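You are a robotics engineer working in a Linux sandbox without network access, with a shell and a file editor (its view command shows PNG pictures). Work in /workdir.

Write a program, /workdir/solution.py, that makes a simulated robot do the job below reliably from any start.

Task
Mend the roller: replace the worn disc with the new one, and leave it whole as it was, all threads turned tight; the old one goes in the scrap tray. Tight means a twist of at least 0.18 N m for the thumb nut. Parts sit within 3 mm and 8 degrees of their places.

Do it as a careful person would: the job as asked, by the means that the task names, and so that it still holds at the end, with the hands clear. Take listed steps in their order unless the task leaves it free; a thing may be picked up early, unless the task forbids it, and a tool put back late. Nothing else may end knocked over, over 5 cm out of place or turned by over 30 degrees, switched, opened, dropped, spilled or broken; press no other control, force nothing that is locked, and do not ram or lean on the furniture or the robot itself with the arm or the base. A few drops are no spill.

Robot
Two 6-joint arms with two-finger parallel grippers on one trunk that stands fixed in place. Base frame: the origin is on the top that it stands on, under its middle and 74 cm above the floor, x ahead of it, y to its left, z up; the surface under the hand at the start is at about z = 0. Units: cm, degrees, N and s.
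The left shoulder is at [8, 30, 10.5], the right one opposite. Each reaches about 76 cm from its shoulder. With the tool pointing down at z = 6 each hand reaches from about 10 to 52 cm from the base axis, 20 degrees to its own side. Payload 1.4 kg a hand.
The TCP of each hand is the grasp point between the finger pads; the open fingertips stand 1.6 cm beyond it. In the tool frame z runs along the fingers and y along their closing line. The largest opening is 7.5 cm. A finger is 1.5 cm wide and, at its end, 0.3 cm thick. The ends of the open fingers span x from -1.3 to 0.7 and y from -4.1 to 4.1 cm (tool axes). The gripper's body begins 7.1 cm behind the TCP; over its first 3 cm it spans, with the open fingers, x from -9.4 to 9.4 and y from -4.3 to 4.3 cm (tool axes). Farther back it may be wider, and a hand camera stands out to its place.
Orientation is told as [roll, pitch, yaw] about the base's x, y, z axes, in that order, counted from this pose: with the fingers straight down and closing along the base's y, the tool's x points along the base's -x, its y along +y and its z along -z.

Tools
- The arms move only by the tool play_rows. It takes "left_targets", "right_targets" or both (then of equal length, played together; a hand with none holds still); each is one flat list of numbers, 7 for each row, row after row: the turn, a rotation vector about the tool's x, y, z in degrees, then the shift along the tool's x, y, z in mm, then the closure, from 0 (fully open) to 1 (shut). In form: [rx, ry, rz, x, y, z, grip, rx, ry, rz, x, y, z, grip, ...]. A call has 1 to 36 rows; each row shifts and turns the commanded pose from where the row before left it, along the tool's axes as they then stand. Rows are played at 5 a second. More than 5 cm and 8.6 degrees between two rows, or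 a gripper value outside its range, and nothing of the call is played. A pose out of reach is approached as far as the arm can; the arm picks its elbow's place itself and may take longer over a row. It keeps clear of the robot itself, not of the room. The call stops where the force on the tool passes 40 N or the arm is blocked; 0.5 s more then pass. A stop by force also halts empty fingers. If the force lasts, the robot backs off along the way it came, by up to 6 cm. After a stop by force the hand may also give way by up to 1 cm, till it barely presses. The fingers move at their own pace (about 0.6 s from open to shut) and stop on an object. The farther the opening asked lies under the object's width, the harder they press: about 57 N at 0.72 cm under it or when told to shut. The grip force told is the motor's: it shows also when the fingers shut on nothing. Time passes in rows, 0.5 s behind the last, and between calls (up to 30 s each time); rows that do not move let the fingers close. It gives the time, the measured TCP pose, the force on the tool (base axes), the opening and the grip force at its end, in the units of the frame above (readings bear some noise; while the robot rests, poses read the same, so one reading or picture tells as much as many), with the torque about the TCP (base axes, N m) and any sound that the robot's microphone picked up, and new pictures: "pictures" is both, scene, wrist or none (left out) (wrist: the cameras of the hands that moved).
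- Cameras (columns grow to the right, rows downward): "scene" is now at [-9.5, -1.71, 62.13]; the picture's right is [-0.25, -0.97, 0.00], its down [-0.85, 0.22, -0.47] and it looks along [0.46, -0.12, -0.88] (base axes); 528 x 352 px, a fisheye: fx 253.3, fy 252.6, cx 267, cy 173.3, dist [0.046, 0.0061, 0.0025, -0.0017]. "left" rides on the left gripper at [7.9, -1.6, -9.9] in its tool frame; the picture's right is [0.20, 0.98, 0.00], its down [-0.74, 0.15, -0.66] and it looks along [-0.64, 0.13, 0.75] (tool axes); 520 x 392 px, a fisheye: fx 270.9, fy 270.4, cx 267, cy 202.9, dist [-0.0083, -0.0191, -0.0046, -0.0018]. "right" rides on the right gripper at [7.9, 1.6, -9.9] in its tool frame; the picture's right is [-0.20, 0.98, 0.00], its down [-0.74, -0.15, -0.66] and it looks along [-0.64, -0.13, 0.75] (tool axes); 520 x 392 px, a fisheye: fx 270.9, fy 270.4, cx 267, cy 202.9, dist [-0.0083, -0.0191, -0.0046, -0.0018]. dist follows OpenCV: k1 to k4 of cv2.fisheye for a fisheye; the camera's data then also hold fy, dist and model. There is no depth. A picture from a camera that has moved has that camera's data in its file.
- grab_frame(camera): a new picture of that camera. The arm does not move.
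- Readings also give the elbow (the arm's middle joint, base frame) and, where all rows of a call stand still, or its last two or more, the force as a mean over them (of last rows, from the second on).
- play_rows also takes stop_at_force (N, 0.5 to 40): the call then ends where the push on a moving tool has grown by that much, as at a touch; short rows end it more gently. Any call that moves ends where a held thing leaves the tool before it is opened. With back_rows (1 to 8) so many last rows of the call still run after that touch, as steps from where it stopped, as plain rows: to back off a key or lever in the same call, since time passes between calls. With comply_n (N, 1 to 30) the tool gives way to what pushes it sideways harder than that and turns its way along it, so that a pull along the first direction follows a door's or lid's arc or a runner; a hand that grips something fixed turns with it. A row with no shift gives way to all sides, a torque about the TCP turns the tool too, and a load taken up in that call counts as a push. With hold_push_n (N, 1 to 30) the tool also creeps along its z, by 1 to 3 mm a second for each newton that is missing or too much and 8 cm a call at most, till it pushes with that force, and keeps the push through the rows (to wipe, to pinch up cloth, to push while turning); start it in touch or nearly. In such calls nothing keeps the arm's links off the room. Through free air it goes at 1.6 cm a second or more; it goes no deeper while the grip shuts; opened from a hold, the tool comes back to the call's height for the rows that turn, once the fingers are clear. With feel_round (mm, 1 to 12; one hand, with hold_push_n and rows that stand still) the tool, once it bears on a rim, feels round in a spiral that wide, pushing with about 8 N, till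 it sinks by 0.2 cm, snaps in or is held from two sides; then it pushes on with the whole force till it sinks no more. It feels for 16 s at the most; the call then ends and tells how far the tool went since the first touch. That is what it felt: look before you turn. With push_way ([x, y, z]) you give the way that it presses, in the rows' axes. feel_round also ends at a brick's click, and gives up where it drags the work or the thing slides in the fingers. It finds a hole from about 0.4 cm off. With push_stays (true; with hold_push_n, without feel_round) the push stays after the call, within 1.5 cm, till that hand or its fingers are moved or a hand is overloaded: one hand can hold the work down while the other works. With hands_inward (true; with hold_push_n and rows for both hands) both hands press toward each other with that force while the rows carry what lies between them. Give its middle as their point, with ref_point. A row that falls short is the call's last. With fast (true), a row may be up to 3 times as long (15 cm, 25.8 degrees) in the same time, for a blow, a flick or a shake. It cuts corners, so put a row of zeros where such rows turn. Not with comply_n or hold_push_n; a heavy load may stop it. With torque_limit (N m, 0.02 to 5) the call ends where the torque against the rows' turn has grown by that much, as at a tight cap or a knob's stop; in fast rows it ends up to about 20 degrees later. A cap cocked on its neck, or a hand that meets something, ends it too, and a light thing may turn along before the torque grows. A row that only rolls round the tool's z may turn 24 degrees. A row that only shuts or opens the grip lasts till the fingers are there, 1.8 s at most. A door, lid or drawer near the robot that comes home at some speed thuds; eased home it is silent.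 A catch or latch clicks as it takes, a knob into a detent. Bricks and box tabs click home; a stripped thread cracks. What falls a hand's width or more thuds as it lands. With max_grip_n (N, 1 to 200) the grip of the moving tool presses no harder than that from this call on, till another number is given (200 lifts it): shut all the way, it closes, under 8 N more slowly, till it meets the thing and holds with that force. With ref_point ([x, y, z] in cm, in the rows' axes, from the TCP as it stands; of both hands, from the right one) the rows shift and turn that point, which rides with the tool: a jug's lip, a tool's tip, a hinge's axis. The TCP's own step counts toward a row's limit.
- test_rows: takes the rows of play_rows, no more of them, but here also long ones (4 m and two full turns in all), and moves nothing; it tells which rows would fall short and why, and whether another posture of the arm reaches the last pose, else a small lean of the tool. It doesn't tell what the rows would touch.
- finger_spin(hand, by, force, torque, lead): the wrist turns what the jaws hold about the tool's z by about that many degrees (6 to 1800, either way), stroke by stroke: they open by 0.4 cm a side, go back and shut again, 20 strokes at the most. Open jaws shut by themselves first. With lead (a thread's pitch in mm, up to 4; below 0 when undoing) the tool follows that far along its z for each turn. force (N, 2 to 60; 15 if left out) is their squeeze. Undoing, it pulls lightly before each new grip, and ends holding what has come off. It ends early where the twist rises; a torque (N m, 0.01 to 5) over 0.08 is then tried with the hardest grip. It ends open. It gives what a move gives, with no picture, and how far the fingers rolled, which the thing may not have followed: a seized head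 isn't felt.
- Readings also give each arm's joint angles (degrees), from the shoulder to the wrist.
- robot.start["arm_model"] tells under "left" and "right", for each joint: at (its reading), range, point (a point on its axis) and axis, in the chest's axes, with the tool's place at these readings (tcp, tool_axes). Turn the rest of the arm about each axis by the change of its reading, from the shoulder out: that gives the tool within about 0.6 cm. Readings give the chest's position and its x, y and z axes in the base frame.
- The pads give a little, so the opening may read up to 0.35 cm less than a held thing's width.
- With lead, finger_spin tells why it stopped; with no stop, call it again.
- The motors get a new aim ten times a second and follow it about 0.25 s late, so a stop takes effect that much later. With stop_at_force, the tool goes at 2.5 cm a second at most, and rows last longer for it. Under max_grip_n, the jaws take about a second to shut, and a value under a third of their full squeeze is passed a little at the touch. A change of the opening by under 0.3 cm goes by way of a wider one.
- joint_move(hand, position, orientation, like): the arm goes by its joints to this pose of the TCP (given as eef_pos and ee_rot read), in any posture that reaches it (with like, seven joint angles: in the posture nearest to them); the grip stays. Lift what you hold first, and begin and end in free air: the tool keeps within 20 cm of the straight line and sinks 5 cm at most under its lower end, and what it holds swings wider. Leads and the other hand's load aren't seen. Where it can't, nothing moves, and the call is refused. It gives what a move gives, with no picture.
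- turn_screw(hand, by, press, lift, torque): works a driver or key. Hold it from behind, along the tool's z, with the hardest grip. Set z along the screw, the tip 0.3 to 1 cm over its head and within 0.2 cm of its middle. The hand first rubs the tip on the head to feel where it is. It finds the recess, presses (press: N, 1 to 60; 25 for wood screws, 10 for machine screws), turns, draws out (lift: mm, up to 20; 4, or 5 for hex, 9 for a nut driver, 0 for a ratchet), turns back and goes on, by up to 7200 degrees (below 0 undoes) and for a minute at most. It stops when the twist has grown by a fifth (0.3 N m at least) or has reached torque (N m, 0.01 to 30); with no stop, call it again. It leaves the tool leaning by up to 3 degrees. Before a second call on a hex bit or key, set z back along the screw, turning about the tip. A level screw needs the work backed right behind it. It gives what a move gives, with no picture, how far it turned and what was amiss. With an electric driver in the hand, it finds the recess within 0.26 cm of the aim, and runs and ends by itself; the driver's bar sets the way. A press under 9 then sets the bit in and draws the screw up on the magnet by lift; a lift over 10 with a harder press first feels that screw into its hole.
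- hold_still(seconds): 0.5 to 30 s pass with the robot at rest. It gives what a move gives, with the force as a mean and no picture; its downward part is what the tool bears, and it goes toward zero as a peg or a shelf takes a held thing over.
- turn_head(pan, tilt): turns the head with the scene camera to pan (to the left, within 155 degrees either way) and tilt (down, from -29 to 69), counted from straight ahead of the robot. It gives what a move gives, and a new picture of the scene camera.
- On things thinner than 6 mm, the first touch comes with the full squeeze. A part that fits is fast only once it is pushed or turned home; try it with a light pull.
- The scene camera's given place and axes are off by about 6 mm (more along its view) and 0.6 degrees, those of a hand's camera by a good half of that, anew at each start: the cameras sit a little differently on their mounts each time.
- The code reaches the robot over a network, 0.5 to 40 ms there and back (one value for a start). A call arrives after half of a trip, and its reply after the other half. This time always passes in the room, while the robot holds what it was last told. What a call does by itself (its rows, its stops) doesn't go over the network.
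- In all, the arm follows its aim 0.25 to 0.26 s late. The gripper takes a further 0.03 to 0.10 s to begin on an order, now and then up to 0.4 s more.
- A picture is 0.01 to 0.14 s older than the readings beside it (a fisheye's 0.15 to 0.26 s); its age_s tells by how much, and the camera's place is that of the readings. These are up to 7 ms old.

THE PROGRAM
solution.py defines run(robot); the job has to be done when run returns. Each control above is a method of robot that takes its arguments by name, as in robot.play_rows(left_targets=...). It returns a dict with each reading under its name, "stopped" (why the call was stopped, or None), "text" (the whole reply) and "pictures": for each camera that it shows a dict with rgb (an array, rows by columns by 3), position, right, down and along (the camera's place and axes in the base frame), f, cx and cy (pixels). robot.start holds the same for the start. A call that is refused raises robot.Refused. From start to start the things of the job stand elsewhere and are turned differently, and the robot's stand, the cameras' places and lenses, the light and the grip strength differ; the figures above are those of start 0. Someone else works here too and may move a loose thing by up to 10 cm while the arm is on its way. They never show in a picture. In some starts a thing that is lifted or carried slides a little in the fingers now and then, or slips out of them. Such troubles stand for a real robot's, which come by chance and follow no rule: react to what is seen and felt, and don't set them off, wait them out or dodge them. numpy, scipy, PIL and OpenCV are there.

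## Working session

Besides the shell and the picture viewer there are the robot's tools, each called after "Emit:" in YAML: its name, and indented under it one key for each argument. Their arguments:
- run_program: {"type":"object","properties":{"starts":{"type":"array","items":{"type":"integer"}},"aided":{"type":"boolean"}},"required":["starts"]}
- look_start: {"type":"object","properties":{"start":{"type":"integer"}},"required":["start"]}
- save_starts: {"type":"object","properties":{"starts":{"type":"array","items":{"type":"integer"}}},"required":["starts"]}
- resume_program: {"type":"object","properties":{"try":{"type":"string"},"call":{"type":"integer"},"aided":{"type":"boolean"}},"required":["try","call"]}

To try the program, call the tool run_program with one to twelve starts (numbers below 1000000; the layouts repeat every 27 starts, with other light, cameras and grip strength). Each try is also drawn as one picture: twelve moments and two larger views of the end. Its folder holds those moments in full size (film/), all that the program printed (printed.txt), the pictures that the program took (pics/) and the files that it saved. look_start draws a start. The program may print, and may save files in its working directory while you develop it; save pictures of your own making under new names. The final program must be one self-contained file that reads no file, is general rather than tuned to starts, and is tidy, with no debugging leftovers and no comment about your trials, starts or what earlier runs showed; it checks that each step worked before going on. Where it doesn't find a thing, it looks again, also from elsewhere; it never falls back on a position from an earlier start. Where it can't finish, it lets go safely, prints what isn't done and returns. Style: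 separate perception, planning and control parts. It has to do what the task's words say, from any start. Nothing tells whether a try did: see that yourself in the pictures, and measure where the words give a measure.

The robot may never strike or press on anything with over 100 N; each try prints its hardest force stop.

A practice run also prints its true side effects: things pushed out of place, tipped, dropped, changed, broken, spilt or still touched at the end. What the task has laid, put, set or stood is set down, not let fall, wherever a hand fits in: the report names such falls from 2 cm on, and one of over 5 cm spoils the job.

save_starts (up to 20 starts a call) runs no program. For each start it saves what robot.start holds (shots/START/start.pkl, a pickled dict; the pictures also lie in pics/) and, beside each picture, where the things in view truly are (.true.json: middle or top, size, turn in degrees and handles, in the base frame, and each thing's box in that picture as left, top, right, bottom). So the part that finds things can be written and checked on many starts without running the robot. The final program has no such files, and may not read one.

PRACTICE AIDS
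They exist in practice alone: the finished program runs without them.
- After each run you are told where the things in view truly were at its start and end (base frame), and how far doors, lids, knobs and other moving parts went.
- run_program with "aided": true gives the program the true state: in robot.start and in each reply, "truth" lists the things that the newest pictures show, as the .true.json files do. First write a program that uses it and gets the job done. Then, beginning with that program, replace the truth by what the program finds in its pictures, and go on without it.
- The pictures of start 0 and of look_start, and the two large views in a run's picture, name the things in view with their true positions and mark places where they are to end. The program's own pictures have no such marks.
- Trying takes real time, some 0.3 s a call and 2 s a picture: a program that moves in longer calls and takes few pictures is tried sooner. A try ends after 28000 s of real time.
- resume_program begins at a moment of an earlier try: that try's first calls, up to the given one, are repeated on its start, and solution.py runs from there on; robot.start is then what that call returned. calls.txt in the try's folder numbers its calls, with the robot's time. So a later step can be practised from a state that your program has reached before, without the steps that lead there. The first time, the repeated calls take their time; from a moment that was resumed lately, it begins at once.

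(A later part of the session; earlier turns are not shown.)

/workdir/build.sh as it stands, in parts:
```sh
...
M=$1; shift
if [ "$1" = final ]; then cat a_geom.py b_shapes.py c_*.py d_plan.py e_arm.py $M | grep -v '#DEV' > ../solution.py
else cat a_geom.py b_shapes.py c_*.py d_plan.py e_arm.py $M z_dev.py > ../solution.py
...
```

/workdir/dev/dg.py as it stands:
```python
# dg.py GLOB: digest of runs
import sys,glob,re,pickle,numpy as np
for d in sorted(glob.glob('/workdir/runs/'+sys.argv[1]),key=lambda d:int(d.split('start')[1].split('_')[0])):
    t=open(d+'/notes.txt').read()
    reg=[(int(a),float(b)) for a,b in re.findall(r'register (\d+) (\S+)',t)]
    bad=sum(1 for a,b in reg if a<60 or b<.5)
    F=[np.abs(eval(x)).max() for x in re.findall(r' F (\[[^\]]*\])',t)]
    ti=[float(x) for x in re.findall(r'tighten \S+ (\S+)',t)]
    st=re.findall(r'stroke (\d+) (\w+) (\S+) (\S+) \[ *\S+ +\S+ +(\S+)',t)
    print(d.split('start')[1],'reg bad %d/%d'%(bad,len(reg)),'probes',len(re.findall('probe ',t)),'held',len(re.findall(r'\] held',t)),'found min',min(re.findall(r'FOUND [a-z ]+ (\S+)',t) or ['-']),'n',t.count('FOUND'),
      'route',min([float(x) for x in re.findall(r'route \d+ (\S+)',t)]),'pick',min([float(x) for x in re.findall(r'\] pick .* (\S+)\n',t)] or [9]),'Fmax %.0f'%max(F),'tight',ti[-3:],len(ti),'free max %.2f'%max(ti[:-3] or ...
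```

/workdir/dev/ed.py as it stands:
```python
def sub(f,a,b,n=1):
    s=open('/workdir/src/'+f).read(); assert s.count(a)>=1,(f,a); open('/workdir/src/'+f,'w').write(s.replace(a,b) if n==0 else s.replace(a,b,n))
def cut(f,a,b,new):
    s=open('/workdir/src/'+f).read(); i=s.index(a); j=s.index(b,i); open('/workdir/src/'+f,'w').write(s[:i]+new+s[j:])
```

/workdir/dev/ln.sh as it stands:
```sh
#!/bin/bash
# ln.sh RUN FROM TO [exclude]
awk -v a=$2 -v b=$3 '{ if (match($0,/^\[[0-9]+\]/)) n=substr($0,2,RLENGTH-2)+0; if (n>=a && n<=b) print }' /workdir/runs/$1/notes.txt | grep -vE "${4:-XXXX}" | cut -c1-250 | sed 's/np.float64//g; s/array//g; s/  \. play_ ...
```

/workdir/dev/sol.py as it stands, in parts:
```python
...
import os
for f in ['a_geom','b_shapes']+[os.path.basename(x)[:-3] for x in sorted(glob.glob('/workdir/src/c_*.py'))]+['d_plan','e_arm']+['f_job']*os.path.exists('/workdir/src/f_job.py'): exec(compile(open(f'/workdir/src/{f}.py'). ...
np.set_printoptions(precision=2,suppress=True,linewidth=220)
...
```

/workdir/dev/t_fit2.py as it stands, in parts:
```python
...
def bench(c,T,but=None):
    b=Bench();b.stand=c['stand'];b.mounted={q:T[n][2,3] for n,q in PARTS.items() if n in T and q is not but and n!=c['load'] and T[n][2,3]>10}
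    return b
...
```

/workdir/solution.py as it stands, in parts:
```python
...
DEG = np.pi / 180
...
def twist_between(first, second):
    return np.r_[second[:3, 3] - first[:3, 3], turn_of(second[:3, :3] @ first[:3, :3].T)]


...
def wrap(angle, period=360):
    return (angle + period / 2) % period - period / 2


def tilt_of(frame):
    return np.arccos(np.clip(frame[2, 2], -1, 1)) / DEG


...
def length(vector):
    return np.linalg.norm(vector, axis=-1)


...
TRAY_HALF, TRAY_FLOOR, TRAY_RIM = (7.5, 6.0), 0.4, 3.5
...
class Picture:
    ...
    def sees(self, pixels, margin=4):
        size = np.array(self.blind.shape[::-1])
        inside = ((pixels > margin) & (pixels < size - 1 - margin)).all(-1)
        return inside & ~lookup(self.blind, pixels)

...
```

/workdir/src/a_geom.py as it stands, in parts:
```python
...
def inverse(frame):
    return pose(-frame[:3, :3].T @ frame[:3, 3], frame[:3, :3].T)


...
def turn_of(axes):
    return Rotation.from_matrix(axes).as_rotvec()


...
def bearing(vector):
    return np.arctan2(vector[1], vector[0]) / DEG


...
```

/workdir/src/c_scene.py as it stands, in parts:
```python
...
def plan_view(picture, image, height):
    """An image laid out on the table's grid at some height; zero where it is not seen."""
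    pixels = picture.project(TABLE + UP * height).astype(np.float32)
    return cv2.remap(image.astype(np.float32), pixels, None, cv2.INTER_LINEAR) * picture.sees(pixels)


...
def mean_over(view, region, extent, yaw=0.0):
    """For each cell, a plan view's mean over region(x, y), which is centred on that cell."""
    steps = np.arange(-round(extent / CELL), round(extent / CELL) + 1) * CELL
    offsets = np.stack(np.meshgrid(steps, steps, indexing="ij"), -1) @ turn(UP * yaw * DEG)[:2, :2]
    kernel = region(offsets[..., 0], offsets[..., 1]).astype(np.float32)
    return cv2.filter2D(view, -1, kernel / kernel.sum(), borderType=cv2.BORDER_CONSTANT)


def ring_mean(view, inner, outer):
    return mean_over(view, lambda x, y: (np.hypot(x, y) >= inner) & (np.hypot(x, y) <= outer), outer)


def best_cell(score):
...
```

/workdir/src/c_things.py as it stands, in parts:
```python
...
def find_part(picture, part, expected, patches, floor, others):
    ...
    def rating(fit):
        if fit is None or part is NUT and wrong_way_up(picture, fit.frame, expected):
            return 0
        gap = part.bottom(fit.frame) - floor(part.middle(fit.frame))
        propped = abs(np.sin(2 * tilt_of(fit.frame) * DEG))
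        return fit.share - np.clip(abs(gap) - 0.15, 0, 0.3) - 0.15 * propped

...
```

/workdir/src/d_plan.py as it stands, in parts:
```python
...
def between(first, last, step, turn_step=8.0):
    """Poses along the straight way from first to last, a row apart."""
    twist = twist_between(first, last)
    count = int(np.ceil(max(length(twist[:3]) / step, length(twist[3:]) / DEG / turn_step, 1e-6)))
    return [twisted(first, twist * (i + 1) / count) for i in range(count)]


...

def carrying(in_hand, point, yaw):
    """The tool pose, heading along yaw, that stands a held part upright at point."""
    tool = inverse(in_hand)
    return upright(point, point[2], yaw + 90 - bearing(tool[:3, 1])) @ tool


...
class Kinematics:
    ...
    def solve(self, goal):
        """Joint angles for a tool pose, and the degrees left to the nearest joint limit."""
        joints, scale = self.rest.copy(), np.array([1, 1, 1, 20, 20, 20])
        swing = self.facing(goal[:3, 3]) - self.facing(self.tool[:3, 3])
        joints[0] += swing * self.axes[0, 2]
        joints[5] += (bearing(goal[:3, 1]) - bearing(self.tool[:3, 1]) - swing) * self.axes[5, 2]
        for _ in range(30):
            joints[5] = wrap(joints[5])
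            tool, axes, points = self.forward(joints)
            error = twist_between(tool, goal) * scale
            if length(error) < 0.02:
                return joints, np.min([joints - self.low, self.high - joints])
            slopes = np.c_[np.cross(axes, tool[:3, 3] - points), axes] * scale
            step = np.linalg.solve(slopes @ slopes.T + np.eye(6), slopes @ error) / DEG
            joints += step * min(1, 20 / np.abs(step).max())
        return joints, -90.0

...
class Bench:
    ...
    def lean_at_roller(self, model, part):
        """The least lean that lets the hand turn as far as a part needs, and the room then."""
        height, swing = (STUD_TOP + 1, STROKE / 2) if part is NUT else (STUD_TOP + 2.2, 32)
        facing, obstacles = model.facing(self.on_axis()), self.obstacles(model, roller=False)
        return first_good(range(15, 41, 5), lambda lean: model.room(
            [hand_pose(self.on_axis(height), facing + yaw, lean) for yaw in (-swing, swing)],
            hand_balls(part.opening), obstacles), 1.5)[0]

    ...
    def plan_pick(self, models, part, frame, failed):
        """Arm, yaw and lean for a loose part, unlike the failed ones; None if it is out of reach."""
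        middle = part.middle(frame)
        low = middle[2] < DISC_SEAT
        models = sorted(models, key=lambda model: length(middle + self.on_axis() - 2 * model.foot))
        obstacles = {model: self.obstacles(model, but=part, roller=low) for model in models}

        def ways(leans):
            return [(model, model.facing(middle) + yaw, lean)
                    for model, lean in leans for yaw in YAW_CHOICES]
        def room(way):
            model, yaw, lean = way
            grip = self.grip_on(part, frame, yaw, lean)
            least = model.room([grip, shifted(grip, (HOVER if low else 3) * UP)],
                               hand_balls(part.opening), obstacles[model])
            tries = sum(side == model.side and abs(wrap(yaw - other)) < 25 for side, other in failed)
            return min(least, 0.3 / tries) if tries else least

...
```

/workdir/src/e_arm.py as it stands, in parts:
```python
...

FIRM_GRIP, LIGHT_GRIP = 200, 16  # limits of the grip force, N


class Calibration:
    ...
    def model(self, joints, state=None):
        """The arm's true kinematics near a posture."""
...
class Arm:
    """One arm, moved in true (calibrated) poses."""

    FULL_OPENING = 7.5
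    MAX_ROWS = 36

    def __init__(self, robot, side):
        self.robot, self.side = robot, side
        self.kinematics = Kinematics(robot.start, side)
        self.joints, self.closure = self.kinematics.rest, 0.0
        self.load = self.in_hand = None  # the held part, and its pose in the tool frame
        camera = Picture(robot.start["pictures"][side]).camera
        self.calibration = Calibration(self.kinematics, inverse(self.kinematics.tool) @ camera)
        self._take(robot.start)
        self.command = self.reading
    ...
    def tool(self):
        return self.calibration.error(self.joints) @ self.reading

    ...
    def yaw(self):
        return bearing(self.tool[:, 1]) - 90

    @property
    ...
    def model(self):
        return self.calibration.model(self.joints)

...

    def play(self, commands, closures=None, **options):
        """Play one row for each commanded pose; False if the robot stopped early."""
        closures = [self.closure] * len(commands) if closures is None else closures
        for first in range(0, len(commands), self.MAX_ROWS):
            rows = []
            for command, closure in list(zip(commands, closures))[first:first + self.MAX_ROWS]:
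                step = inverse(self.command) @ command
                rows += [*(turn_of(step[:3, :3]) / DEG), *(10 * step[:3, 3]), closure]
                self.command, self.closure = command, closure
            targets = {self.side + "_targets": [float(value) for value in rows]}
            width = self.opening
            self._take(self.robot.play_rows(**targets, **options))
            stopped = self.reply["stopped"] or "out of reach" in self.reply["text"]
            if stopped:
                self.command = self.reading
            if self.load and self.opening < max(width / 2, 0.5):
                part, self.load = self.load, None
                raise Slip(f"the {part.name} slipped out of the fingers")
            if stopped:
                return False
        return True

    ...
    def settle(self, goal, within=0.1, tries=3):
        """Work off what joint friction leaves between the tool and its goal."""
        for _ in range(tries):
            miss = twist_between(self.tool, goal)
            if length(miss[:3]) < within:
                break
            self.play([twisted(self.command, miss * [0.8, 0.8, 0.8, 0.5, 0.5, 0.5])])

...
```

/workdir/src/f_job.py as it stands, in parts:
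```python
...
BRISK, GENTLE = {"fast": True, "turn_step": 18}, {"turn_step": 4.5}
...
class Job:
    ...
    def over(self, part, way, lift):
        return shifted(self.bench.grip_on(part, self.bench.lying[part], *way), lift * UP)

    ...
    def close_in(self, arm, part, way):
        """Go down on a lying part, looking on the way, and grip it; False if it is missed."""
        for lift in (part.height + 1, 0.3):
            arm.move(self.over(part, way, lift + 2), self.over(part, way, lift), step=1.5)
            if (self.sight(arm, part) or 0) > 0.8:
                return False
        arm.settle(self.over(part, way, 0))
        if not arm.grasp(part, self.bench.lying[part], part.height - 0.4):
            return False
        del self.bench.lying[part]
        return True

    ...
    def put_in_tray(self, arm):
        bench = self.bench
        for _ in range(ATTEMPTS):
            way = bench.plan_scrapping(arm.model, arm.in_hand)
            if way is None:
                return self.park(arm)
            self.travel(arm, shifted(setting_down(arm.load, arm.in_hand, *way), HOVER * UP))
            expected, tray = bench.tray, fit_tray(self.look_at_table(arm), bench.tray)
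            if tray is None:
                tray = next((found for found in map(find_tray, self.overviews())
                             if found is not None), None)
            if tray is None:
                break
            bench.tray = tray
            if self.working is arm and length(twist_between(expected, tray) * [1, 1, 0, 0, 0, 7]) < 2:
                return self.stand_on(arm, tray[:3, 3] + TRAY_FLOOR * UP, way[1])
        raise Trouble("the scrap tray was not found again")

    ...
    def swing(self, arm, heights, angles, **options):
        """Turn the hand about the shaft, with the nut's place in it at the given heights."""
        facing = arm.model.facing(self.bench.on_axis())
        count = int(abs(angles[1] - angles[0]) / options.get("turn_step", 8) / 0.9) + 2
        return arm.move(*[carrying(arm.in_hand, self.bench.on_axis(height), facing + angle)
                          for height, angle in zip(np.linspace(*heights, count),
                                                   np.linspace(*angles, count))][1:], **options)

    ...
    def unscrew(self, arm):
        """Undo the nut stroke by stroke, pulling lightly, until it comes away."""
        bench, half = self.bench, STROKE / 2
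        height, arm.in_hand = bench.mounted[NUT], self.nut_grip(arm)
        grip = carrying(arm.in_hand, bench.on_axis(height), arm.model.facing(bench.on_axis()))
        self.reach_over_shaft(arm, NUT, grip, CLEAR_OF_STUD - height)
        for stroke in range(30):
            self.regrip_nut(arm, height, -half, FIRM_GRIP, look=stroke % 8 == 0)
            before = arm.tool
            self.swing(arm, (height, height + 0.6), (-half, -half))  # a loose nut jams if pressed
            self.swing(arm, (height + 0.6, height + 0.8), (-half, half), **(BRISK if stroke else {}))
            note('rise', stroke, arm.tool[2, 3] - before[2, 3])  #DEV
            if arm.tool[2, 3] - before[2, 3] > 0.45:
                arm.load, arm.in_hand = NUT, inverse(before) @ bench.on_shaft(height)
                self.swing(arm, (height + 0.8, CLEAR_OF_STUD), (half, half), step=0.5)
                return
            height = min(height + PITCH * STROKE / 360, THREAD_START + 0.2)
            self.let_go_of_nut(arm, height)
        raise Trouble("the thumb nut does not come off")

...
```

```bash
cd /workdir && python3 dev/dg.py '022_*' | cut -c1-220
```

```text
52 reg bad 5/36 probes 3 held 3 found min 0.69 n 10 route 0.02 pick 0.74 Fmax 10 tight [0.09, 0.06, 0.51] 41 free max 0.09 ('16', '-51.37') zmin 13.62 stops 0 set()
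53 reg bad 3/36 probes 3 held 3 found min 0.76 n 10 route 0.01 pick 2.76 Fmax 8 tight [0.1, 0.27, 0.49] 42 free max 0.06 ('16', '-54.77') zmin 13.62 stops 0 set()
54 reg bad 6/38 probes 5 held 5 found min 0.78 n 10 route 0.24 pick 2.02 Fmax 8 tight [0.03, 0.38, 0.52] 41 free max 0.09 ('16', '-51.54') zmin 13.64 stops 0 set()
55 reg bad 0/36 probes 3 held 3 found min 0.67 n 10 route 0.02 pick 2.6 Fmax 8 tight [0.19, 0.4, 0.56] 42 free max 0.12 ('16', '-53.87') zmin 13.52 stops 0 set()
56 reg bad 0/36 probes 3 held 3 found min 0.78 n 10 route 0.0 pick 2.19 Fmax 8 tight [0.17, 0.44, 0.68] 40 free max 0.08 ('16', '-48.06') zmin 13.43 stops 0 set()
57 reg bad 7/38 probes 3 held 3 found min 0.72 n 10 route 0.07 pick 1.22 Fmax 9 tight [0.0, 0.16, 0.52] 45 free max 0.08 ('16', '-63.25') zmin 13.62 stops 1 set()
58 reg bad 2/39 probes 5 held 5 found min 0.75 n 10 route 0.05 pick 2.79 Fmax 10 tight [0.07, 0.32, 0.46] 48 free max 0.39 ('17', '64.75') zmin 13.3 stops 0 set()
59 reg bad 4/36 probes 3 held 3 found min 0.81 n 10 route 0.01 pick 2.54 Fmax 9 tight [0.03, 0.37, 0.68] 39 free max 0.09 ('16', '-44.65') zmin 13.5 stops 0 set()
60 reg bad 2/36 probes 3 held 3 found min 0.85 n 10 route 0.0 pick 2.41 Fmax 7 tight [0.04, 0.03, 0.47] 43 free max 0.10 ('16', '-57.52') zmin 13.34 stops 0 set()
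61 reg bad 5/38 probes 5 held 5 found min 0.78 n 10 route 0.02 pick 2.09 Fmax 8 tight [0.0, 0.16, 0.67] 39 free max 0.09 ('16', '-45.67') zmin 13.43 stops 0 set()
62 reg bad 6/36 probes 3 held 3 found min 0.83 n 10 route 0.03 pick 2.28 Fmax 8 tight [0.01, 0.07, 0.47] 39 free max 0.09 ('16', '-45.57') zmin 13.71 stops 0 set()
63 reg bad 0/36 probes 3 held 3 found min 0.83 n 10 route 0.16 pick 2.06 Fmax 9 tight [0.0, 0.14, 0.48] 44 free max 0.07 ('16', '-60.68') zmin 13.52 stops 0 set()
```

```bash
cd /workdir/dev && python3 - <<'E'
from ed import *
sub('c_scene.py','''    return cv2.remap(image.astype(np.float32), pixels, None, cv2.INTER_LINEAR) * picture.sees(pixels)
''','''    view = cv2.remap(image.astype(np.float32), pixels, None, cv2.INTER_LINEAR)
    return view * picture.sees(pixels)
''')
sub('c_scene.py','''    return mean_over(view, lambda x, y: (np.hypot(x, y) >= inner) & (np.hypot(x, y) <= outer), outer)
''','''    return mean_over(view, lambda x, y: (np.hypot(x, y) >= inner) & (np.hypot(x, y) <= outer),
                     outer)
''')
sub('d_plan.py','''"""Arm, yaw and lean for a loose part, unlike the failed ones; None if it is out of reach."""''','''"""Arm, yaw and lean for a loose part, unlike the failed ones; None if out of reach."""''')
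sub('d_plan.py','''            tries = sum(side == model.side and abs(wrap(yaw - other)) < 25 for side, other in failed)
''','''            tries = sum(abs(wrap(yaw - tried)) < 25 for side, tried in failed if side == model.side)
''')
sub('f_job.py','''            bench.tray = tray
            if self.working is arm and length(twist_between(expected, tray) * [1, 1, 0, 0, 0, 7]) < 2:
''','''            bench.tray = tray
            rim_shift = length(twist_between(expected, tray) * [1, 1, 0, 0, 0, TRAY_HALF[0]])
            if self.working is arm and rim_shift < 2:
''')
sub('f_job.py','''            self.swing(arm, (height + 0.6, height + 0.8), (-half, half), **(BRISK if stroke else {}))
''','''            self.swing(arm, (height + 0.6, height + 0.8), (-half, half),
                       **(BRISK if stroke else {}))
''')
sub('c_things.py','''        propped = abs(np.sin(2 * tilt_of(fit.frame) * DEG))
''','''        if gap < -1:  # it would lie within the table
            return 0
        propped = abs(np.sin(2 * tilt_of(fit.frame) * DEG))
''')
sub('e_arm.py','''            if length(miss[:3]) < within:
''','''            if length(miss[:3]) < within or length(self.force) > TOUCH_FORCE:
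''')
sub('e_arm.py','''FIRM_GRIP, LIGHT_GRIP = 200, 16  # limits of the grip force, N
''','''FIRM_GRIP, LIGHT_GRIP = 200, 16  # limits of the grip force, N
TOUCH_FORCE = 15                 # N; more than the joints' friction accounts for
''')
sub('d_plan.py','''"""The least lean that lets the hand turn as far as a part needs, and the room then."""''','''"""The least lean that lets the hand turn as far as a part needs."""''')
E
cd .. && ./build.sh f_job.py final && awk 'length>100{print FNR": "$0}' solution.py; ./build.sh f_job.py
```

```text
(no output)
```

Emit:
run_program:
  starts: [100,101,102,103,104,105,106,107,108,109,110,111]
  aided: true

```text
start 100: the program ran to its end; ended at 536 s after 392 calls; force stops 0; side effects: none; picture: runs/026_start100/film.png
truly, at the start (base frame, cm): disc middle [26.0, -2.0, 6.0], turned -90.0 degrees; disc middle [26.0, -2.0, 8.8], turned -90.0 degrees; disc middle [34.0, 5.5, 1.0], turned 37.0 degrees; end flange middle [26.0, -2.0, 13.1], turned -90.0 degrees; thumb nut middle [26.0, -2.0, 14.5], turned -90.0 degrees; worn disc middle [26.0, -2.0, 11.6], turned -90.0 degrees; roll scrap top [24.4, 21.1, 0.4], turned -102.0 degrees; scrap tray middle [24.4, 21.1, 1.8], turned -102.0 degrees; roller leaflet middle [51.3, -10.2, 13.3], turned -93.0 degrees
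truly, at the end (base frame, cm): disc middle [26.0, -2.0, 6.0], turned -90.0 degrees; disc middle [26.0, -2.0, 8.8], turned -90.0 degrees; disc middle [26.0, -2.0, 11.6], turned 90.0 degrees; end flange middle [26.0, -2.0, 13.1], turned -90.0 degrees; thumb nut middle [26.0, -2.0, 14.5], turned 167.0 degrees; worn disc middle [24.4, 21.1, 1.4], turned -23.0 degrees; roll scrap top [24.4, 21.1, 0.4], turned -102.0 degrees; scrap tray middle [24.4, 21.1, 1.8], turned -102.0 degrees; roller leaflet middle [51.3, -10.2, 13.3], turned -93.0 degrees
The roller is mended, its nut is tight, and the worn disc is in the scrap tray.

start 101: the program ran to its end; ended at 527 s after 375 calls; force stops 0; side effects: none; picture: runs/026_start101/film.png
truly, at the start (base frame, cm): disc middle [26.0, -12.0, 6.0], turned -90.0 degrees; nylon spacer middle [26.0, -12.0, 7.4], turned -90.0 degrees; disc middle [26.0, -12.0, 8.8], turned -90.0 degrees; nylon spacer middle [26.0, -12.0, 10.2], turned -90.0 degrees; disc middle [25.8, -39.2, 1.0], turned 61.0 degrees; end flange middle [26.0, -12.0, 13.1], turned -90.0 degrees; thumb nut middle [26.0, -12.0, 14.5], turned -90.0 degrees; worn disc middle [26.0, -12.0, 11.6], turned -90.0 degrees; roll scrap top [18.4, 6.2, 0.4], turned -119.0 degrees; roller leaflet middle [48.2, -12.0, 13.3], turned -92.0 degrees; scrap tray middle [18.4, 6.2, 1.8], turned -119.0 degrees
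truly, at the end (base frame, cm): disc middle [26.0, -12.0, 6.0], turned -90.0 degrees; nylon spacer middle [26.0, -12.0, 7.4], turned -90.0 degrees; disc middle [26.0, -12.0, 8.8], turned -90.0 degrees; nylon spacer middle [26.0, -12.0, 10.2], turned -90.0 degrees; disc middle [26.0, -12.0, 11.6], turned 90.0 degrees; end flange middle [26.0, -12.0, 13.1], turned -29.0 degrees; thumb nut middle [26.0, -12.0, 14.5], turned 161.0 degrees; worn disc middle [18.6, 6.4, 1.4], turned -10.0 degrees; roll scrap top [18.4, 6.2, 0.4], turned -119.0 degrees; roller leaflet middle [48.2, -12.0, 13.3], turned -92.0 degrees; scrap tray middle [18.4, 6.2, 1.8], turned -119.0 degrees; pin tin middle [9.0, 83.0, 1.0], turned -90.0 degrees
The roller is mended, its nut is tight, and the worn disc is in the scrap tray.

start 102: the program ran to its end; ended at 524 s after 382 calls; force stops 0; side effects: none; picture: runs/026_start102/film.png
truly, at the start (base frame, cm): disc middle [26.0, -7.0, 6.0], turned -90.0 degrees; disc middle [26.0, -7.0, 8.8], turned -90.0 degrees; disc middle [25.9, -30.9, 1.0], turned 152.0 degrees; end flange middle [26.0, -7.0, 13.1], turned -90.0 degrees; thumb nut middle [26.0, -7.0, 14.5], turned -90.0 degrees; worn disc middle [26.0, -7.0, 11.6], turned -90.0 degrees; roll scrap top [20.2, 14.2, 0.4], turned -115.0 degrees; scrap tray middle [20.2, 14.2, 1.8], turned -115.0 degrees; roller leaflet middle [48.7, -3.4, 13.3], turned -81.0 degrees
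truly, at the end (base frame, cm): disc middle [26.0, -7.0, 6.0], turned -90.0 degrees; nylon spacer middle [26.0, -7.0, 7.4], turned -90.0 degrees; disc middle [26.0, -7.0, 8.8], turned -90.0 degrees; nylon spacer middle [26.0, -7.0, 10.2], turned -90.0 degrees; disc middle [26.0, -7.0, 11.6], turned 150.0 degrees; end flange middle [26.1, -7.0, 13.1], turned -120.0 degrees; thumb nut middle [26.0, -7.0, 14.5], turned 170.0 degrees; worn disc middle [20.3, 14.3, 1.4], turned -26.0 degrees; roll scrap top [20.2, 14.2, 0.4], turned -115.0 degrees; scrap tray middle [20.2, 14.2, 1.8], turned -115.0 degrees
The roller is mended, its nut is tight, and the worn disc is in the scrap tray.

start 103: the program ran to its end; ended at 556 s after 387 calls; force stops 0; side effects: none; picture: runs/026_start103/film.png
truly, at the start (base frame, cm): disc middle [26.0, 3.0, 6.0], turned -90.0 degrees; disc middle [26.0, 3.0, 8.8], turned -90.0 degrees; disc middle [17.5, -8.7, 1.0], turned -4.0 degrees; end flange middle [26.0, 3.0, 13.1], turned -90.0 degrees; thumb nut middle [26.0, 3.0, 14.5], turned -90.0 degrees; worn disc middle [26.0, 3.0, 11.6], turned -90.0 degrees; roll scrap top [20.5, 22.1, 0.4], turned -84.0 degrees; scrap tray middle [20.5, 22.1, 1.8], turned -84.0 degrees; roller leaflet middle [46.7, -6.8, 13.3], turned -105.0 degrees
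truly, at the end (base frame, cm): disc middle [26.0, 3.0, 6.0], turned -90.0 degrees; disc middle [26.0, 3.0, 8.8], turned -90.0 degrees; disc middle [26.0, 3.0, 11.6], turned -30.0 degrees; end flange middle [26.0, 3.0, 13.1], turned -82.0 degrees; thumb nut middle [26.0, 3.0, 14.5], turned 172.0 degrees; worn disc middle [20.7, 22.1, 1.4], turned -165.0 degrees; roll scrap top [20.5, 22.0, 0.4], turned -84.0 degrees; scrap tray middle [20.5, 22.0, 1.8], turned -84.0 degrees; roller leaflet middle [46.7, -6.8, 13.3], turned -105.0 degrees
The roller is mended, its nut is tight, and the worn disc is in the scrap tray.

start 104: the program ran to its end; ended at 557 s after 401 calls; force stops 0; side effects: none; picture: runs/026_start104/film.png
truly, at the start (base frame, cm): disc middle [26.0, 3.0, 6.0], turned -90.0 degrees; disc middle [26.0, 3.0, 8.8], turned -90.0 degrees; disc middle [26.1, -21.1, 1.0], turned -135.0 degrees; end flange middle [26.0, 3.0, 13.1], turned -90.0 degrees; thumb nut middle [26.0, 3.0, 14.5], turned -90.0 degrees; worn disc middle [26.0, 3.0, 11.6], turned -90.0 degrees; roll scrap top [34.2, 23.8, 0.4], turned -104.0 degrees; scrap tray middle [34.2, 23.8, 1.8], turned -104.0 degrees; roller leaflet middle [44.2, -8.8, 13.3], turned -94.0 degrees
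truly, at the end (base frame, cm): disc middle [26.0, 3.0, 6.0], turned -90.0 degrees; disc middle [26.0, 3.0, 8.8], turned -90.0 degrees; disc middle [26.0, 3.0, 11.6], turned -149.0 degrees; end flange middle [26.1, 3.0, 13.1], turned -90.0 degrees; thumb nut middle [26.0, 3.0, 14.5], turned 141.0 degrees; worn disc middle [34.4, 24.0, 1.4], turned -51.0 degrees; roll scrap top [34.3, 23.8, 0.4], turned -104.0 degrees; scrap tray middle [34.3, 23.8, 1.8], turned -104.0 degrees; roller leaflet middle [44.2, -8.8, 13.3], turned -94.0 degrees
The roller is mended, its nut is tight, and the worn disc is in the scrap tray.

start 105: the program ran to its end; ended at 540 s after 379 calls; force stops 0; side effects: none; picture: runs/026_start105/film.png
truly, at the start (base frame, cm): disc middle [26.0, 8.0, 6.0], turned -90.0 degrees; disc middle [26.0, 8.0, 8.8], turned -90.0 degrees; disc middle [34.8, -2.0, 1.0], turned 70.0 degrees; end flange middle [26.0, 8.0, 13.1], turned -90.0 degrees; thumb nut middle [26.0, 8.0, 14.5], turned -90.0 degrees; worn disc middle [26.0, 8.0, 11.6], turned -90.0 degrees; roll scrap top [25.9, 30.5, 0.4], turned -125.0 degrees; scrap tray middle [25.9, 30.5, 1.8], turned -125.0 degrees; roller leaflet middle [51.5, 5.6, 13.3], turned -92.0 degrees
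truly, at the end (base frame, cm): disc middle [26.0, 8.0, 6.0], turned -90.0 degrees; disc middle [26.0, 8.0, 8.8], turned -90.0 degrees; disc middle [26.0, 8.0, 11.6], turned 30.0 degrees; end flange middle [26.0, 8.0, 13.1], turned -88.0 degrees; thumb nut middle [26.0, 8.0, 14.5], turned 171.0 degrees; worn disc middle [26.1, 30.5, 1.4], turned -77.0 degrees; roll scrap top [25.9, 30.5, 0.4], turned -125.0 degrees; scrap tray middle [25.9, 30.5, 1.8], turned -125.0 degrees
The roller is mended, its nut is tight, and the worn disc is in the scrap tray.

start 106: the program ran to its end; ended at 254 s after 171 calls; force stops 0; side effects: none; picture: runs/026_start106/film.png
truly, at the start (base frame, cm): disc middle [26.0, -12.0, 6.0], turned -90.0 degrees; nylon spacer middle [26.0, -12.0, 7.4], turned -90.0 degrees; disc middle [26.0, -12.0, 8.8], turned -90.0 degrees; nylon spacer middle [26.0, -12.0, 10.2], turned -90.0 degrees; disc middle [22.2, -23.9, 1.0], turned 133.0 degrees; end flange middle [26.0, -12.0, 13.1], turned -90.0 degrees; thumb nut middle [26.0, -12.0, 14.5], turned -90.0 degrees; worn disc middle [26.0, -12.0, 11.6], turned -90.0 degrees; roll scrap top [19.9, 11.1, 0.4], turned -57.0 degrees; roller leaflet middle [51.0, -3.3, 13.3], turned -94.0 degrees; scrap tray middle [19.9, 11.1, 1.8], turned -57.0 degrees
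truly, at the end (base frame, cm): disc middle [26.0, -12.0, 6.0], turned -90.0 degrees; nylon spacer middle [26.0, -12.0, 7.4], turned -90.0 degrees; disc middle [26.0, -12.0, 8.8], turned -90.0 degrees; nylon spacer middle [26.0, -12.0, 10.2], turned -90.0 degrees; disc middle [22.2, -23.9, 1.0], turned 133.0 degrees; end flange middle [29.3, -36.9, 0.5], turned -115.0 degrees; thumb nut middle [13.8, -6.9, 0.9], turned -66.0 degrees; worn disc middle [20.3, 11.2, 1.4], turned -79.0 degrees; roll scrap top [19.9, 11.2, 0.4], turned -57.0 degrees; scrap tray middle [19.9, 11.2, 1.8], turned -57.0 degrees
Stopped: row 1 steps farther than a row can; nothing moved. Not done: fit the new disc; fit the end flange; fit and tighten the thumb nut; move the hands clear

start 107: the program ran to its end; ended at 538 s after 385 calls; force stops 0; side effects: none; picture: runs/026_start107/film.png
truly, at the start (base frame, cm): disc middle [31.0, -7.0, 6.0], turned -90.0 degrees; nylon spacer middle [31.0, -7.0, 7.4], turned -90.0 degrees; disc middle [31.0, -7.0, 8.8], turned -90.0 degrees; nylon spacer middle [31.0, -7.0, 10.2], turned -90.0 degrees; disc middle [26.8, -32.5, 1.0], turned -13.0 degrees; end flange middle [31.0, -7.0, 13.1], turned -90.0 degrees; thumb nut middle [31.0, -7.0, 14.5], turned -90.0 degrees; worn disc middle [31.0, -7.0, 11.6], turned -90.0 degrees; roll scrap top [18.6, 8.6, 0.4], turned -82.0 degrees; roller leaflet middle [50.5, -6.4, 13.3], turned -94.0 degrees; scrap tray middle [18.6, 8.6, 1.8], turned -82.0 degrees
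truly, at the end (base frame, cm): disc middle [31.0, -7.0, 6.0], turned -90.0 degrees; nylon spacer middle [31.0, -7.0, 7.4], turned -90.0 degrees; disc middle [31.0, -7.0, 8.8], turned -90.0 degrees; nylon spacer middle [31.0, -7.0, 10.2], turned -90.0 degrees; disc middle [31.0, -7.0, 11.6], turned -30.0 degrees; end flange middle [31.0, -7.0, 13.1], turned -59.0 degrees; thumb nut middle [31.0, -7.0, 14.5], turned -165.0 degrees; worn disc middle [18.8, 8.6, 1.4], turned -109.0 degrees; roll scrap top [18.6, 8.6, 0.4], turned -82.0 degrees; scrap tray middle [18.6, 8.6, 1.8], turned -82.0 degrees
The roller is mended, its nut is tight, and the worn disc is in the scrap tray.

start 108: the program ran to its end; ended at 552 s after 407 calls; force stops 0; side effects: none; picture: runs/026_start108/film.png
truly, at the start (base frame, cm): disc middle [26.0, 3.0, 6.0], turned -90.0 degrees; disc middle [26.0, 3.0, 8.8], turned -90.0 degrees; disc middle [15.9, -19.4, 1.0], turned 29.0 degrees; end flange middle [26.0, 3.0, 13.1], turned -90.0 degrees; thumb nut middle [26.0, 3.0, 14.5], turned -90.0 degrees; worn disc middle [26.0, 3.0, 11.6], turned -90.0 degrees; roll scrap top [21.2, 24.8, 0.4], turned -111.0 degrees; scrap tray middle [21.2, 24.8, 1.8], turned -111.0 degrees; roller leaflet middle [47.8, 12.3, 13.3], turned -91.0 degrees
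truly, at the end (base frame, cm): disc middle [26.0, 3.0, 6.0], turned -90.0 degrees; disc middle [26.0, 3.0, 8.8], turned -90.0 degrees; disc middle [26.0, 3.0, 11.6], turned 30.0 degrees; end flange middle [26.0, 3.0, 13.1], turned -127.0 degrees; thumb nut middle [26.0, 3.0, 14.5], turned -165.0 degrees; worn disc middle [21.4, 24.6, 1.4], turned 42.0 degrees; roll scrap top [21.2, 24.8, 0.4], turned -111.0 degrees; scrap tray middle [21.2, 24.8, 1.8], turned -111.0 degrees; roller leaflet middle [47.8, 12.3, 13.3], turned -91.0 degrees
The roller is mended, its nut is tight, and the worn disc is in the scrap tray.

start 109: the program ran to its end; ended at 543 s after 407 calls; force stops 0; side effects: none; picture: runs/026_start109/film.png
truly, at the start (base frame, cm): disc middle [26.0, 8.0, 6.0], turned -90.0 degrees; nylon spacer middle [26.0, 8.0, 7.4], turned -90.0 degrees; disc middle [26.0, 8.0, 8.8], turned -90.0 degrees; nylon spacer middle [26.0, 8.0, 10.2], turned -90.0 degrees; disc middle [18.9, -4.1, 1.0], turned 155.0 degrees; end flange middle [26.0, 8.0, 13.1], turned -90.0 degrees; thumb nut middle [26.0, 8.0, 14.5], turned -90.0 degrees; worn disc middle [26.0, 8.0, 11.6], turned -90.0 degrees; roll scrap top [25.6, 27.2, 0.4], turned -73.0 degrees; scrap tray middle [25.6, 27.2, 1.8], turned -73.0 degrees; roller leaflet middle [47.7, 8.6, 13.3], turned -86.0 degrees
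truly, at the end (base frame, cm): disc middle [26.0, 8.0, 6.0], turned -90.0 degrees; disc middle [26.0, 8.0, 8.8], turned -90.0 degrees; disc middle [26.0, 8.0, 11.6], turned 150.0 degrees; end flange middle [26.0, 8.0, 13.1], turned -79.0 degrees; thumb nut middle [26.0, 8.0, 14.5], turned 165.0 degrees; worn disc middle [25.6, 27.3, 1.4], turned -14.0 degrees; roll scrap top [25.6, 27.2, 0.4], turned -73.0 degrees; scrap tray middle [25.6, 27.2, 1.8], turned -73.0 degrees; roller leaflet middle [47.7, 8.6, 13.3], turned -86.0 degrees
The roller is mended, its nut is tight, and the worn disc is in the scrap tray.

start 110: the program ran to its end; ended at 529 s after 384 calls; force stops 0; side effects: none; picture: runs/026_start110/film.png
truly, at the start (base frame, cm): disc middle [31.0, -2.0, 6.0], turned -90.0 degrees; disc middle [31.0, -2.0, 8.8], turned -90.0 degrees; disc middle [33.5, -19.4, 1.0], turned -134.0 degrees; end flange middle [31.0, -2.0, 13.1], turned -90.0 degrees; thumb nut middle [31.0, -2.0, 14.5], turned -90.0 degrees; worn disc middle [31.0, -2.0, 11.6], turned -90.0 degrees; roll scrap top [28.1, 21.7, 0.4], turned -71.0 degrees; scrap tray middle [28.1, 21.7, 1.8], turned -71.0 degrees; roller leaflet middle [50.5, -2.8, 13.3], turned -92.0 degrees
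truly, at the end (base frame, cm): disc middle [31.0, -2.0, 6.0], turned -90.0 degrees; disc middle [31.0, -2.0, 8.8], turned -90.0 degrees; nylon spacer middle [31.0, -2.0, 10.2], turned -90.0 degrees; disc middle [31.0, -2.0, 11.6], turned -90.0 degrees; end flange middle [31.0, -2.0, 13.1], turned -61.0 degrees; thumb nut middle [31.0, -2.0, 14.5], turned 171.0 degrees; worn disc middle [28.1, 21.8, 1.4], turned -42.0 degrees; roll scrap top [28.1, 21.7, 0.4], turned -71.0 degrees; scrap tray middle [28.1, 21.7, 1.8], turned -71.0 degrees
The roller is mended, its nut is tight, and the worn disc is in the scrap tray.

start 111: the program ran to its end; ended at 514 s after 378 calls; force stops 0; side effects: none; picture: runs/026_start111/film.png
truly, at the start (base frame, cm): disc middle [26.0, -12.0, 6.0], turned -90.0 degrees; nylon spacer middle [26.0, -12.0, 7.4], turned -90.0 degrees; disc middle [26.0, -12.0, 8.8], turned -90.0 degrees; nylon spacer middle [26.0, -12.0, 10.2], turned -90.0 degrees; disc middle [21.0, -36.0, 1.0], turned -34.0 degrees; end flange middle [26.0, -12.0, 13.1], turned -90.0 degrees; thumb nut middle [26.0, -12.0, 14.5], turned -90.0 degrees; worn disc middle [26.0, -12.0, 11.6], turned -90.0 degrees; roll scrap top [14.4, 2.0, 0.4], turned -85.0 degrees; roller leaflet middle [44.6, -20.3, 13.3], turned -91.0 degrees; scrap tray middle [14.4, 2.0, 1.8], turned -85.0 degrees
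truly, at the end (base frame, cm): disc middle [26.0, -12.0, 6.0], turned -90.0 degrees; nylon spacer middle [26.0, -12.0, 7.4], turned -90.0 degrees; disc middle [26.0, -12.0, 8.8], turned -90.0 degrees; nylon spacer middle [26.0, -12.0, 10.2], turned -90.0 degrees; disc middle [26.0, -12.0, 11.6], turned -30.0 degrees; end flange middle [26.0, -12.0, 13.1], turned -90.0 degrees; thumb nut middle [26.0, -12.0, 14.5], turned 152.0 degrees; worn disc middle [14.4, 2.0, 1.4], turned 15.0 degrees; roll scrap top [14.4, 2.0, 0.4], turned -85.0 degrees; roller leaflet middle [44.6, -20.3, 13.3], turned -91.0 degrees; pin tin middle [9.0, 83.0, 1.0], turned -90.0 degrees; scrap tray middle [14.4, 2.0, 1.8], turned -85.0 degrees
The roller is mended, its nut is tight, and the worn disc is in the scrap tray.
```

```bash
cd /workdir && dev/ln.sh 026_start106 160 175 'fit|blob' | cut -c1-200; tail -8 runs/026_start106/calls.txt | cut -c1-400
```

```text
[160] r t234 [18.69, 12.55, 9.93] [2.7, -19.7, 58.2] F [0.01, 0.14, -0.4] T [0.02, 0.01, -0.05] w 6.65 0.00
[160] TRUTH worn disc [20.3, 11.2, 1.4] -79.00 0
[160] TRUTH scrap tray [19.9, 11.2, 1.8] -57.00 0
[160] register 7 0.09 [-0.03 -0.01 -0.01 -0.04 0.02 0.01]
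[160] FOUND worn disc 1.00 [20.91 12.14 1.4 ] 0.00 0.00
[160] CHECKPOINT 4 call 160
[160] pick right ((123.37587414727673), 15) 0.85
[161] r t236 [18.67, 12.58, 10.13] [2.6, -20.0, 58.3] F [0.57, 0.8, -0.07] T [0.02, -0.02, -0.01] w 7.50 0.20
[161] route 19 0.04
[162] r t240 [22.09, -23.1, 9.37] [-4.6, -14.8, 129.2] F [0.0, 0.4, 0.4] T [0.0, 0.02, 0.04] w 7.50 0.10
[163] r t241 [22.07, -23.11, 9.37] [-4.5, -14.9, 129.1] F [0.27, -0.01, 0.31] T [-0.04, 0.05, 0.0] w 7.50 0.10
[163] register 211 0.88 [ 0.02 0.06 0.03 -0.04 0.03 -0.01]
[163] FOUND new disc 0.84 [ 22.85 -23.17 1.04] 0.16 159.55
[164] r t242 [22.21, -23.56, 5.44] [-4.8, -14.8, 132.4] F [1.6, 0.1, 0.9] T [-0.01, 0.07, -0.01] w 7.50 0.10
[165] r t243 [22.16, -23.55, 5.41] [-4.7, -14.8, 132.4] F [0.21, -0.4, 0.16] T [-0.01, 0.01, 0.03] w 7.50 0.10
[165] register 159 0.90 [-0.04 -0.02 -0. -0.1 0.05 -0.04]
[165] FOUND new disc 0.89 [ 22.87 -23.19 1.04] 0.07 125.94
[166] r t245 [22.15, -23.69, 2.8] [-4.4, -16.0, 112.6] F [0.6, -0.4, 0.7] T [-0.03, 0.04, 0.01] w 7.50 0.10
[167] r t246 [22.14, -23.69, 2.8] [-4.4, -15.9, 112.6] F [-0.44, -0.02, 0.62] T [0.0, 0.02, -0.03] w 7.50 0.00
[167] register 84 0.79 [-0.02 0.02 0.03 0. -0. -0.04]
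[167] FOUND new disc 0.86 [ 22.86 -23.2 1.07] 0.20 176.28
[167] TROUBLE Traceback (most recent call last):
 File "solution.py", line 1838, in run
 step()
 ~~~~^^
 File "solution.py", line 1775, in persist
 if attempt(part):
 ~~~~~~~^^^^^^
 File "solution.py", line 1798, in mount
 arm, secure = self.take(part), True
 ~~~~~~~~~^^^^^^
 File "solution.py", line 1501, in take
 return self.pick_up(part)
 ~~~~~~~~~~~~^^^^^^
 File "solution.py", line 1537, in pick_up
 if self.close_in(arm, part, way):
 ~~~~~~~~~~~~~^^^^^^^^^^^^^^^^
 File "solution.py", line 1568, in close_in
 arm.settle(self.over(part, way, 0))
 ~~~~~~~~~~^^^^^^^^^^^^^^^^^^^^^^^^^
 File "solution.py", line 1228, in settle
 self.play([twisted(self.command, miss * [0.8, 0.8, 0.8, 0.5, 0.5, 0.5])])
 ~~~~~~~~~^^^^^^^^^^^^^^^^^^^^^^^^^^^^^^^^^^^^^^^^^^^^^^^^^^^^^^^^^^^^^^^^
 File "solution.py", line 1198, in play
 self._take(self.robot.play_rows(**targets, **options))
 ~~~~~~~~~~~~~~~~~~~~^^^^^^^^^^^^^^^^^^^^^^
 File "solution.py", line 1864, in call
 r = getattr(s._r, name)(**kw); _LOG.append((name, kw, r))
 ~~~~~~~~~~~~^^
Refused: row 1 steps farther than a row can; nothing moved

[168] r t247 [22.14, -23.7, 2.8] [-4.4, -16.0, 112.6] F [0.0, -0.35, 0.33] T [-0.01, 0.02, 0.03] w 7.50 0.00
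[169] r t248 [21.91, -23.82, 5.85] [-4.5, -16.2, 102.7] F [-0.1, -1.6, -1.5] T [0.02, 0.0, 0.02] w 7.50 0.10
[169] route 26 0.23
[170] r t254 [19.95, -45.21, 16.06] [1.9, -14.5, -46.8] F [1.1, 0.0, 0.5] T [0.03, 0.02, 0.05] w 7.50 0.10
163 240.9 s play_rows
164 242.5 s play_rows
165 243.3 s play_rows
166 245.1 s play_rows
167 245.8 s play_rows
168 246.8 s play_rows
169 247.9 s play_rows
170 253.8 s play_rows
```

```bash
cd /workdir/dev && python3 - <<'E'
from ed import *
cut('e_arm.py','    def play(self','            targets = {','''    def play(self, commands, closures=None, **options):
        """Go through commanded poses, in as few rows as may be; False if stopped early."""
        closures = [self.closure] * len(commands) if closures is None else closures
        longest_row = self.LONGEST_ROW * (3 if options.get("fast") else 1)
        stages = [(stage, closure)
                  for last, command, closure in zip([self.command] + commands, commands, closures)
                  for stage in between(last, command, *longest_row)]
        for first in range(0, len(stages), self.MAX_ROWS):
            rows = []
            for command, closure in stages[first:first + self.MAX_ROWS]:
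                step = inverse(self.command) @ command
                rows += [*(turn_of(step[:3, :3]) / DEG), *(10 * step[:3, 3]), closure]
                self.command, self.closure = command, closure
''')
sub('e_arm.py','''    MAX_ROWS = 36
''','''    MAX_ROWS = 36
    LONGEST_ROW = np.array([4.9, 8.5])  # cm, degrees
''')
sub('f_job.py','''        """Go down on a lying part, looking on the way, and grip it; False if it is missed."""
''','''        """Go down on a lying part, looking on the way, and grip it; False if it is missed."""
        way = yaw_of(self.over(part, way, 0)), way[1]  # keep to one pair of gaps between spokes
''')
sub('e_arm.py','''        return bearing(self.tool[:, 1]) - 90
''','''        return yaw_of(self.tool)
''')
sub('d_plan.py','''def carrying(in_hand, point, yaw):''','''def yaw_of(tool):
    return bearing(tool[:3, 1]) - 90


def carrying(in_hand, point, yaw):''')
sub('d_plan.py','yaw + 90 - bearing(tool[:3, 1])','yaw - yaw_of(tool)')
sub('d_plan.py','(bearing(goal[:3, 1]) - bearing(self.tool[:3, 1]) - swing)','(yaw_of(goal) - yaw_of(self.tool) - swing)')
E
cd .. && sed -n '/def play/,/def move/p' src/e_arm.py && grep -n "\.play(" src/[ef]*.py && ./build.sh f_job.py
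```

```text
    def play(self, commands, closures=None, **options):
        """Go through commanded poses, in as few rows as may be; False if stopped early."""
        closures = [self.closure] * len(commands) if closures is None else closures
        longest_row = self.LONGEST_ROW * (3 if options.get("fast") else 1)
        stages = [(stage, closure)
                  for last, command, closure in zip([self.command] + commands, commands, closures)
                  for stage in between(last, command, *longest_row)]
        for first in range(0, len(stages), self.MAX_ROWS):
            rows = []
            for command, closure in stages[first:first + self.MAX_ROWS]:
                step = inverse(self.command) @ command
                rows += [*(turn_of(step[:3, :3]) / DEG), *(10 * step[:3, 3]), closure]
                self.command, self.closure = command, closure
            targets = {self.side + "_targets": [float(value) for value in rows]}
            width = self.opening
            self._take(self.robot.play_rows(**targets, **options))
            stopped = self.reply["stopped"] or "out of reach" in self.reply["text"]
            if stopped:
                self.command = self.reading
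            if self.load and self.opening < max(width / 2, 0.5):
                part, self.load = self.load, None
                raise Slip(f"the {part.name} slipped out of the fingers")
            if stopped:
                return False
        return True

    def move(self, *goals, step=4.5, turn_step=8.4, rest=0, **options):
src/e_arm.py:170:        return self.play(commands[1:] + commands[-1:] * rest, **options)
src/e_arm.py:184:            self.play([twisted(self.command, miss * [0.8, 0.8, 0.8, 0.5, 0.5, 0.5])])
src/e_arm.py:192:            self.play([shifted(twisted(self.command, change), -step * UP)])
src/e_arm.py:212:        self.play([self.reading] * 3, [1.0, 1.0, self.closure_for(self.opening + 1.2)])
src/e_arm.py:221:        self.play([self.command], [self.closure_for(opening)], **options)
src/e_arm.py:224:        self.play([self.command], pictures="wrist")
src/f_job.py:422:        arm.play([unstrained] * 2, [1.0, arm.closure_for(NUT.opening)], max_grip_n=FIRM_GRIP)
```

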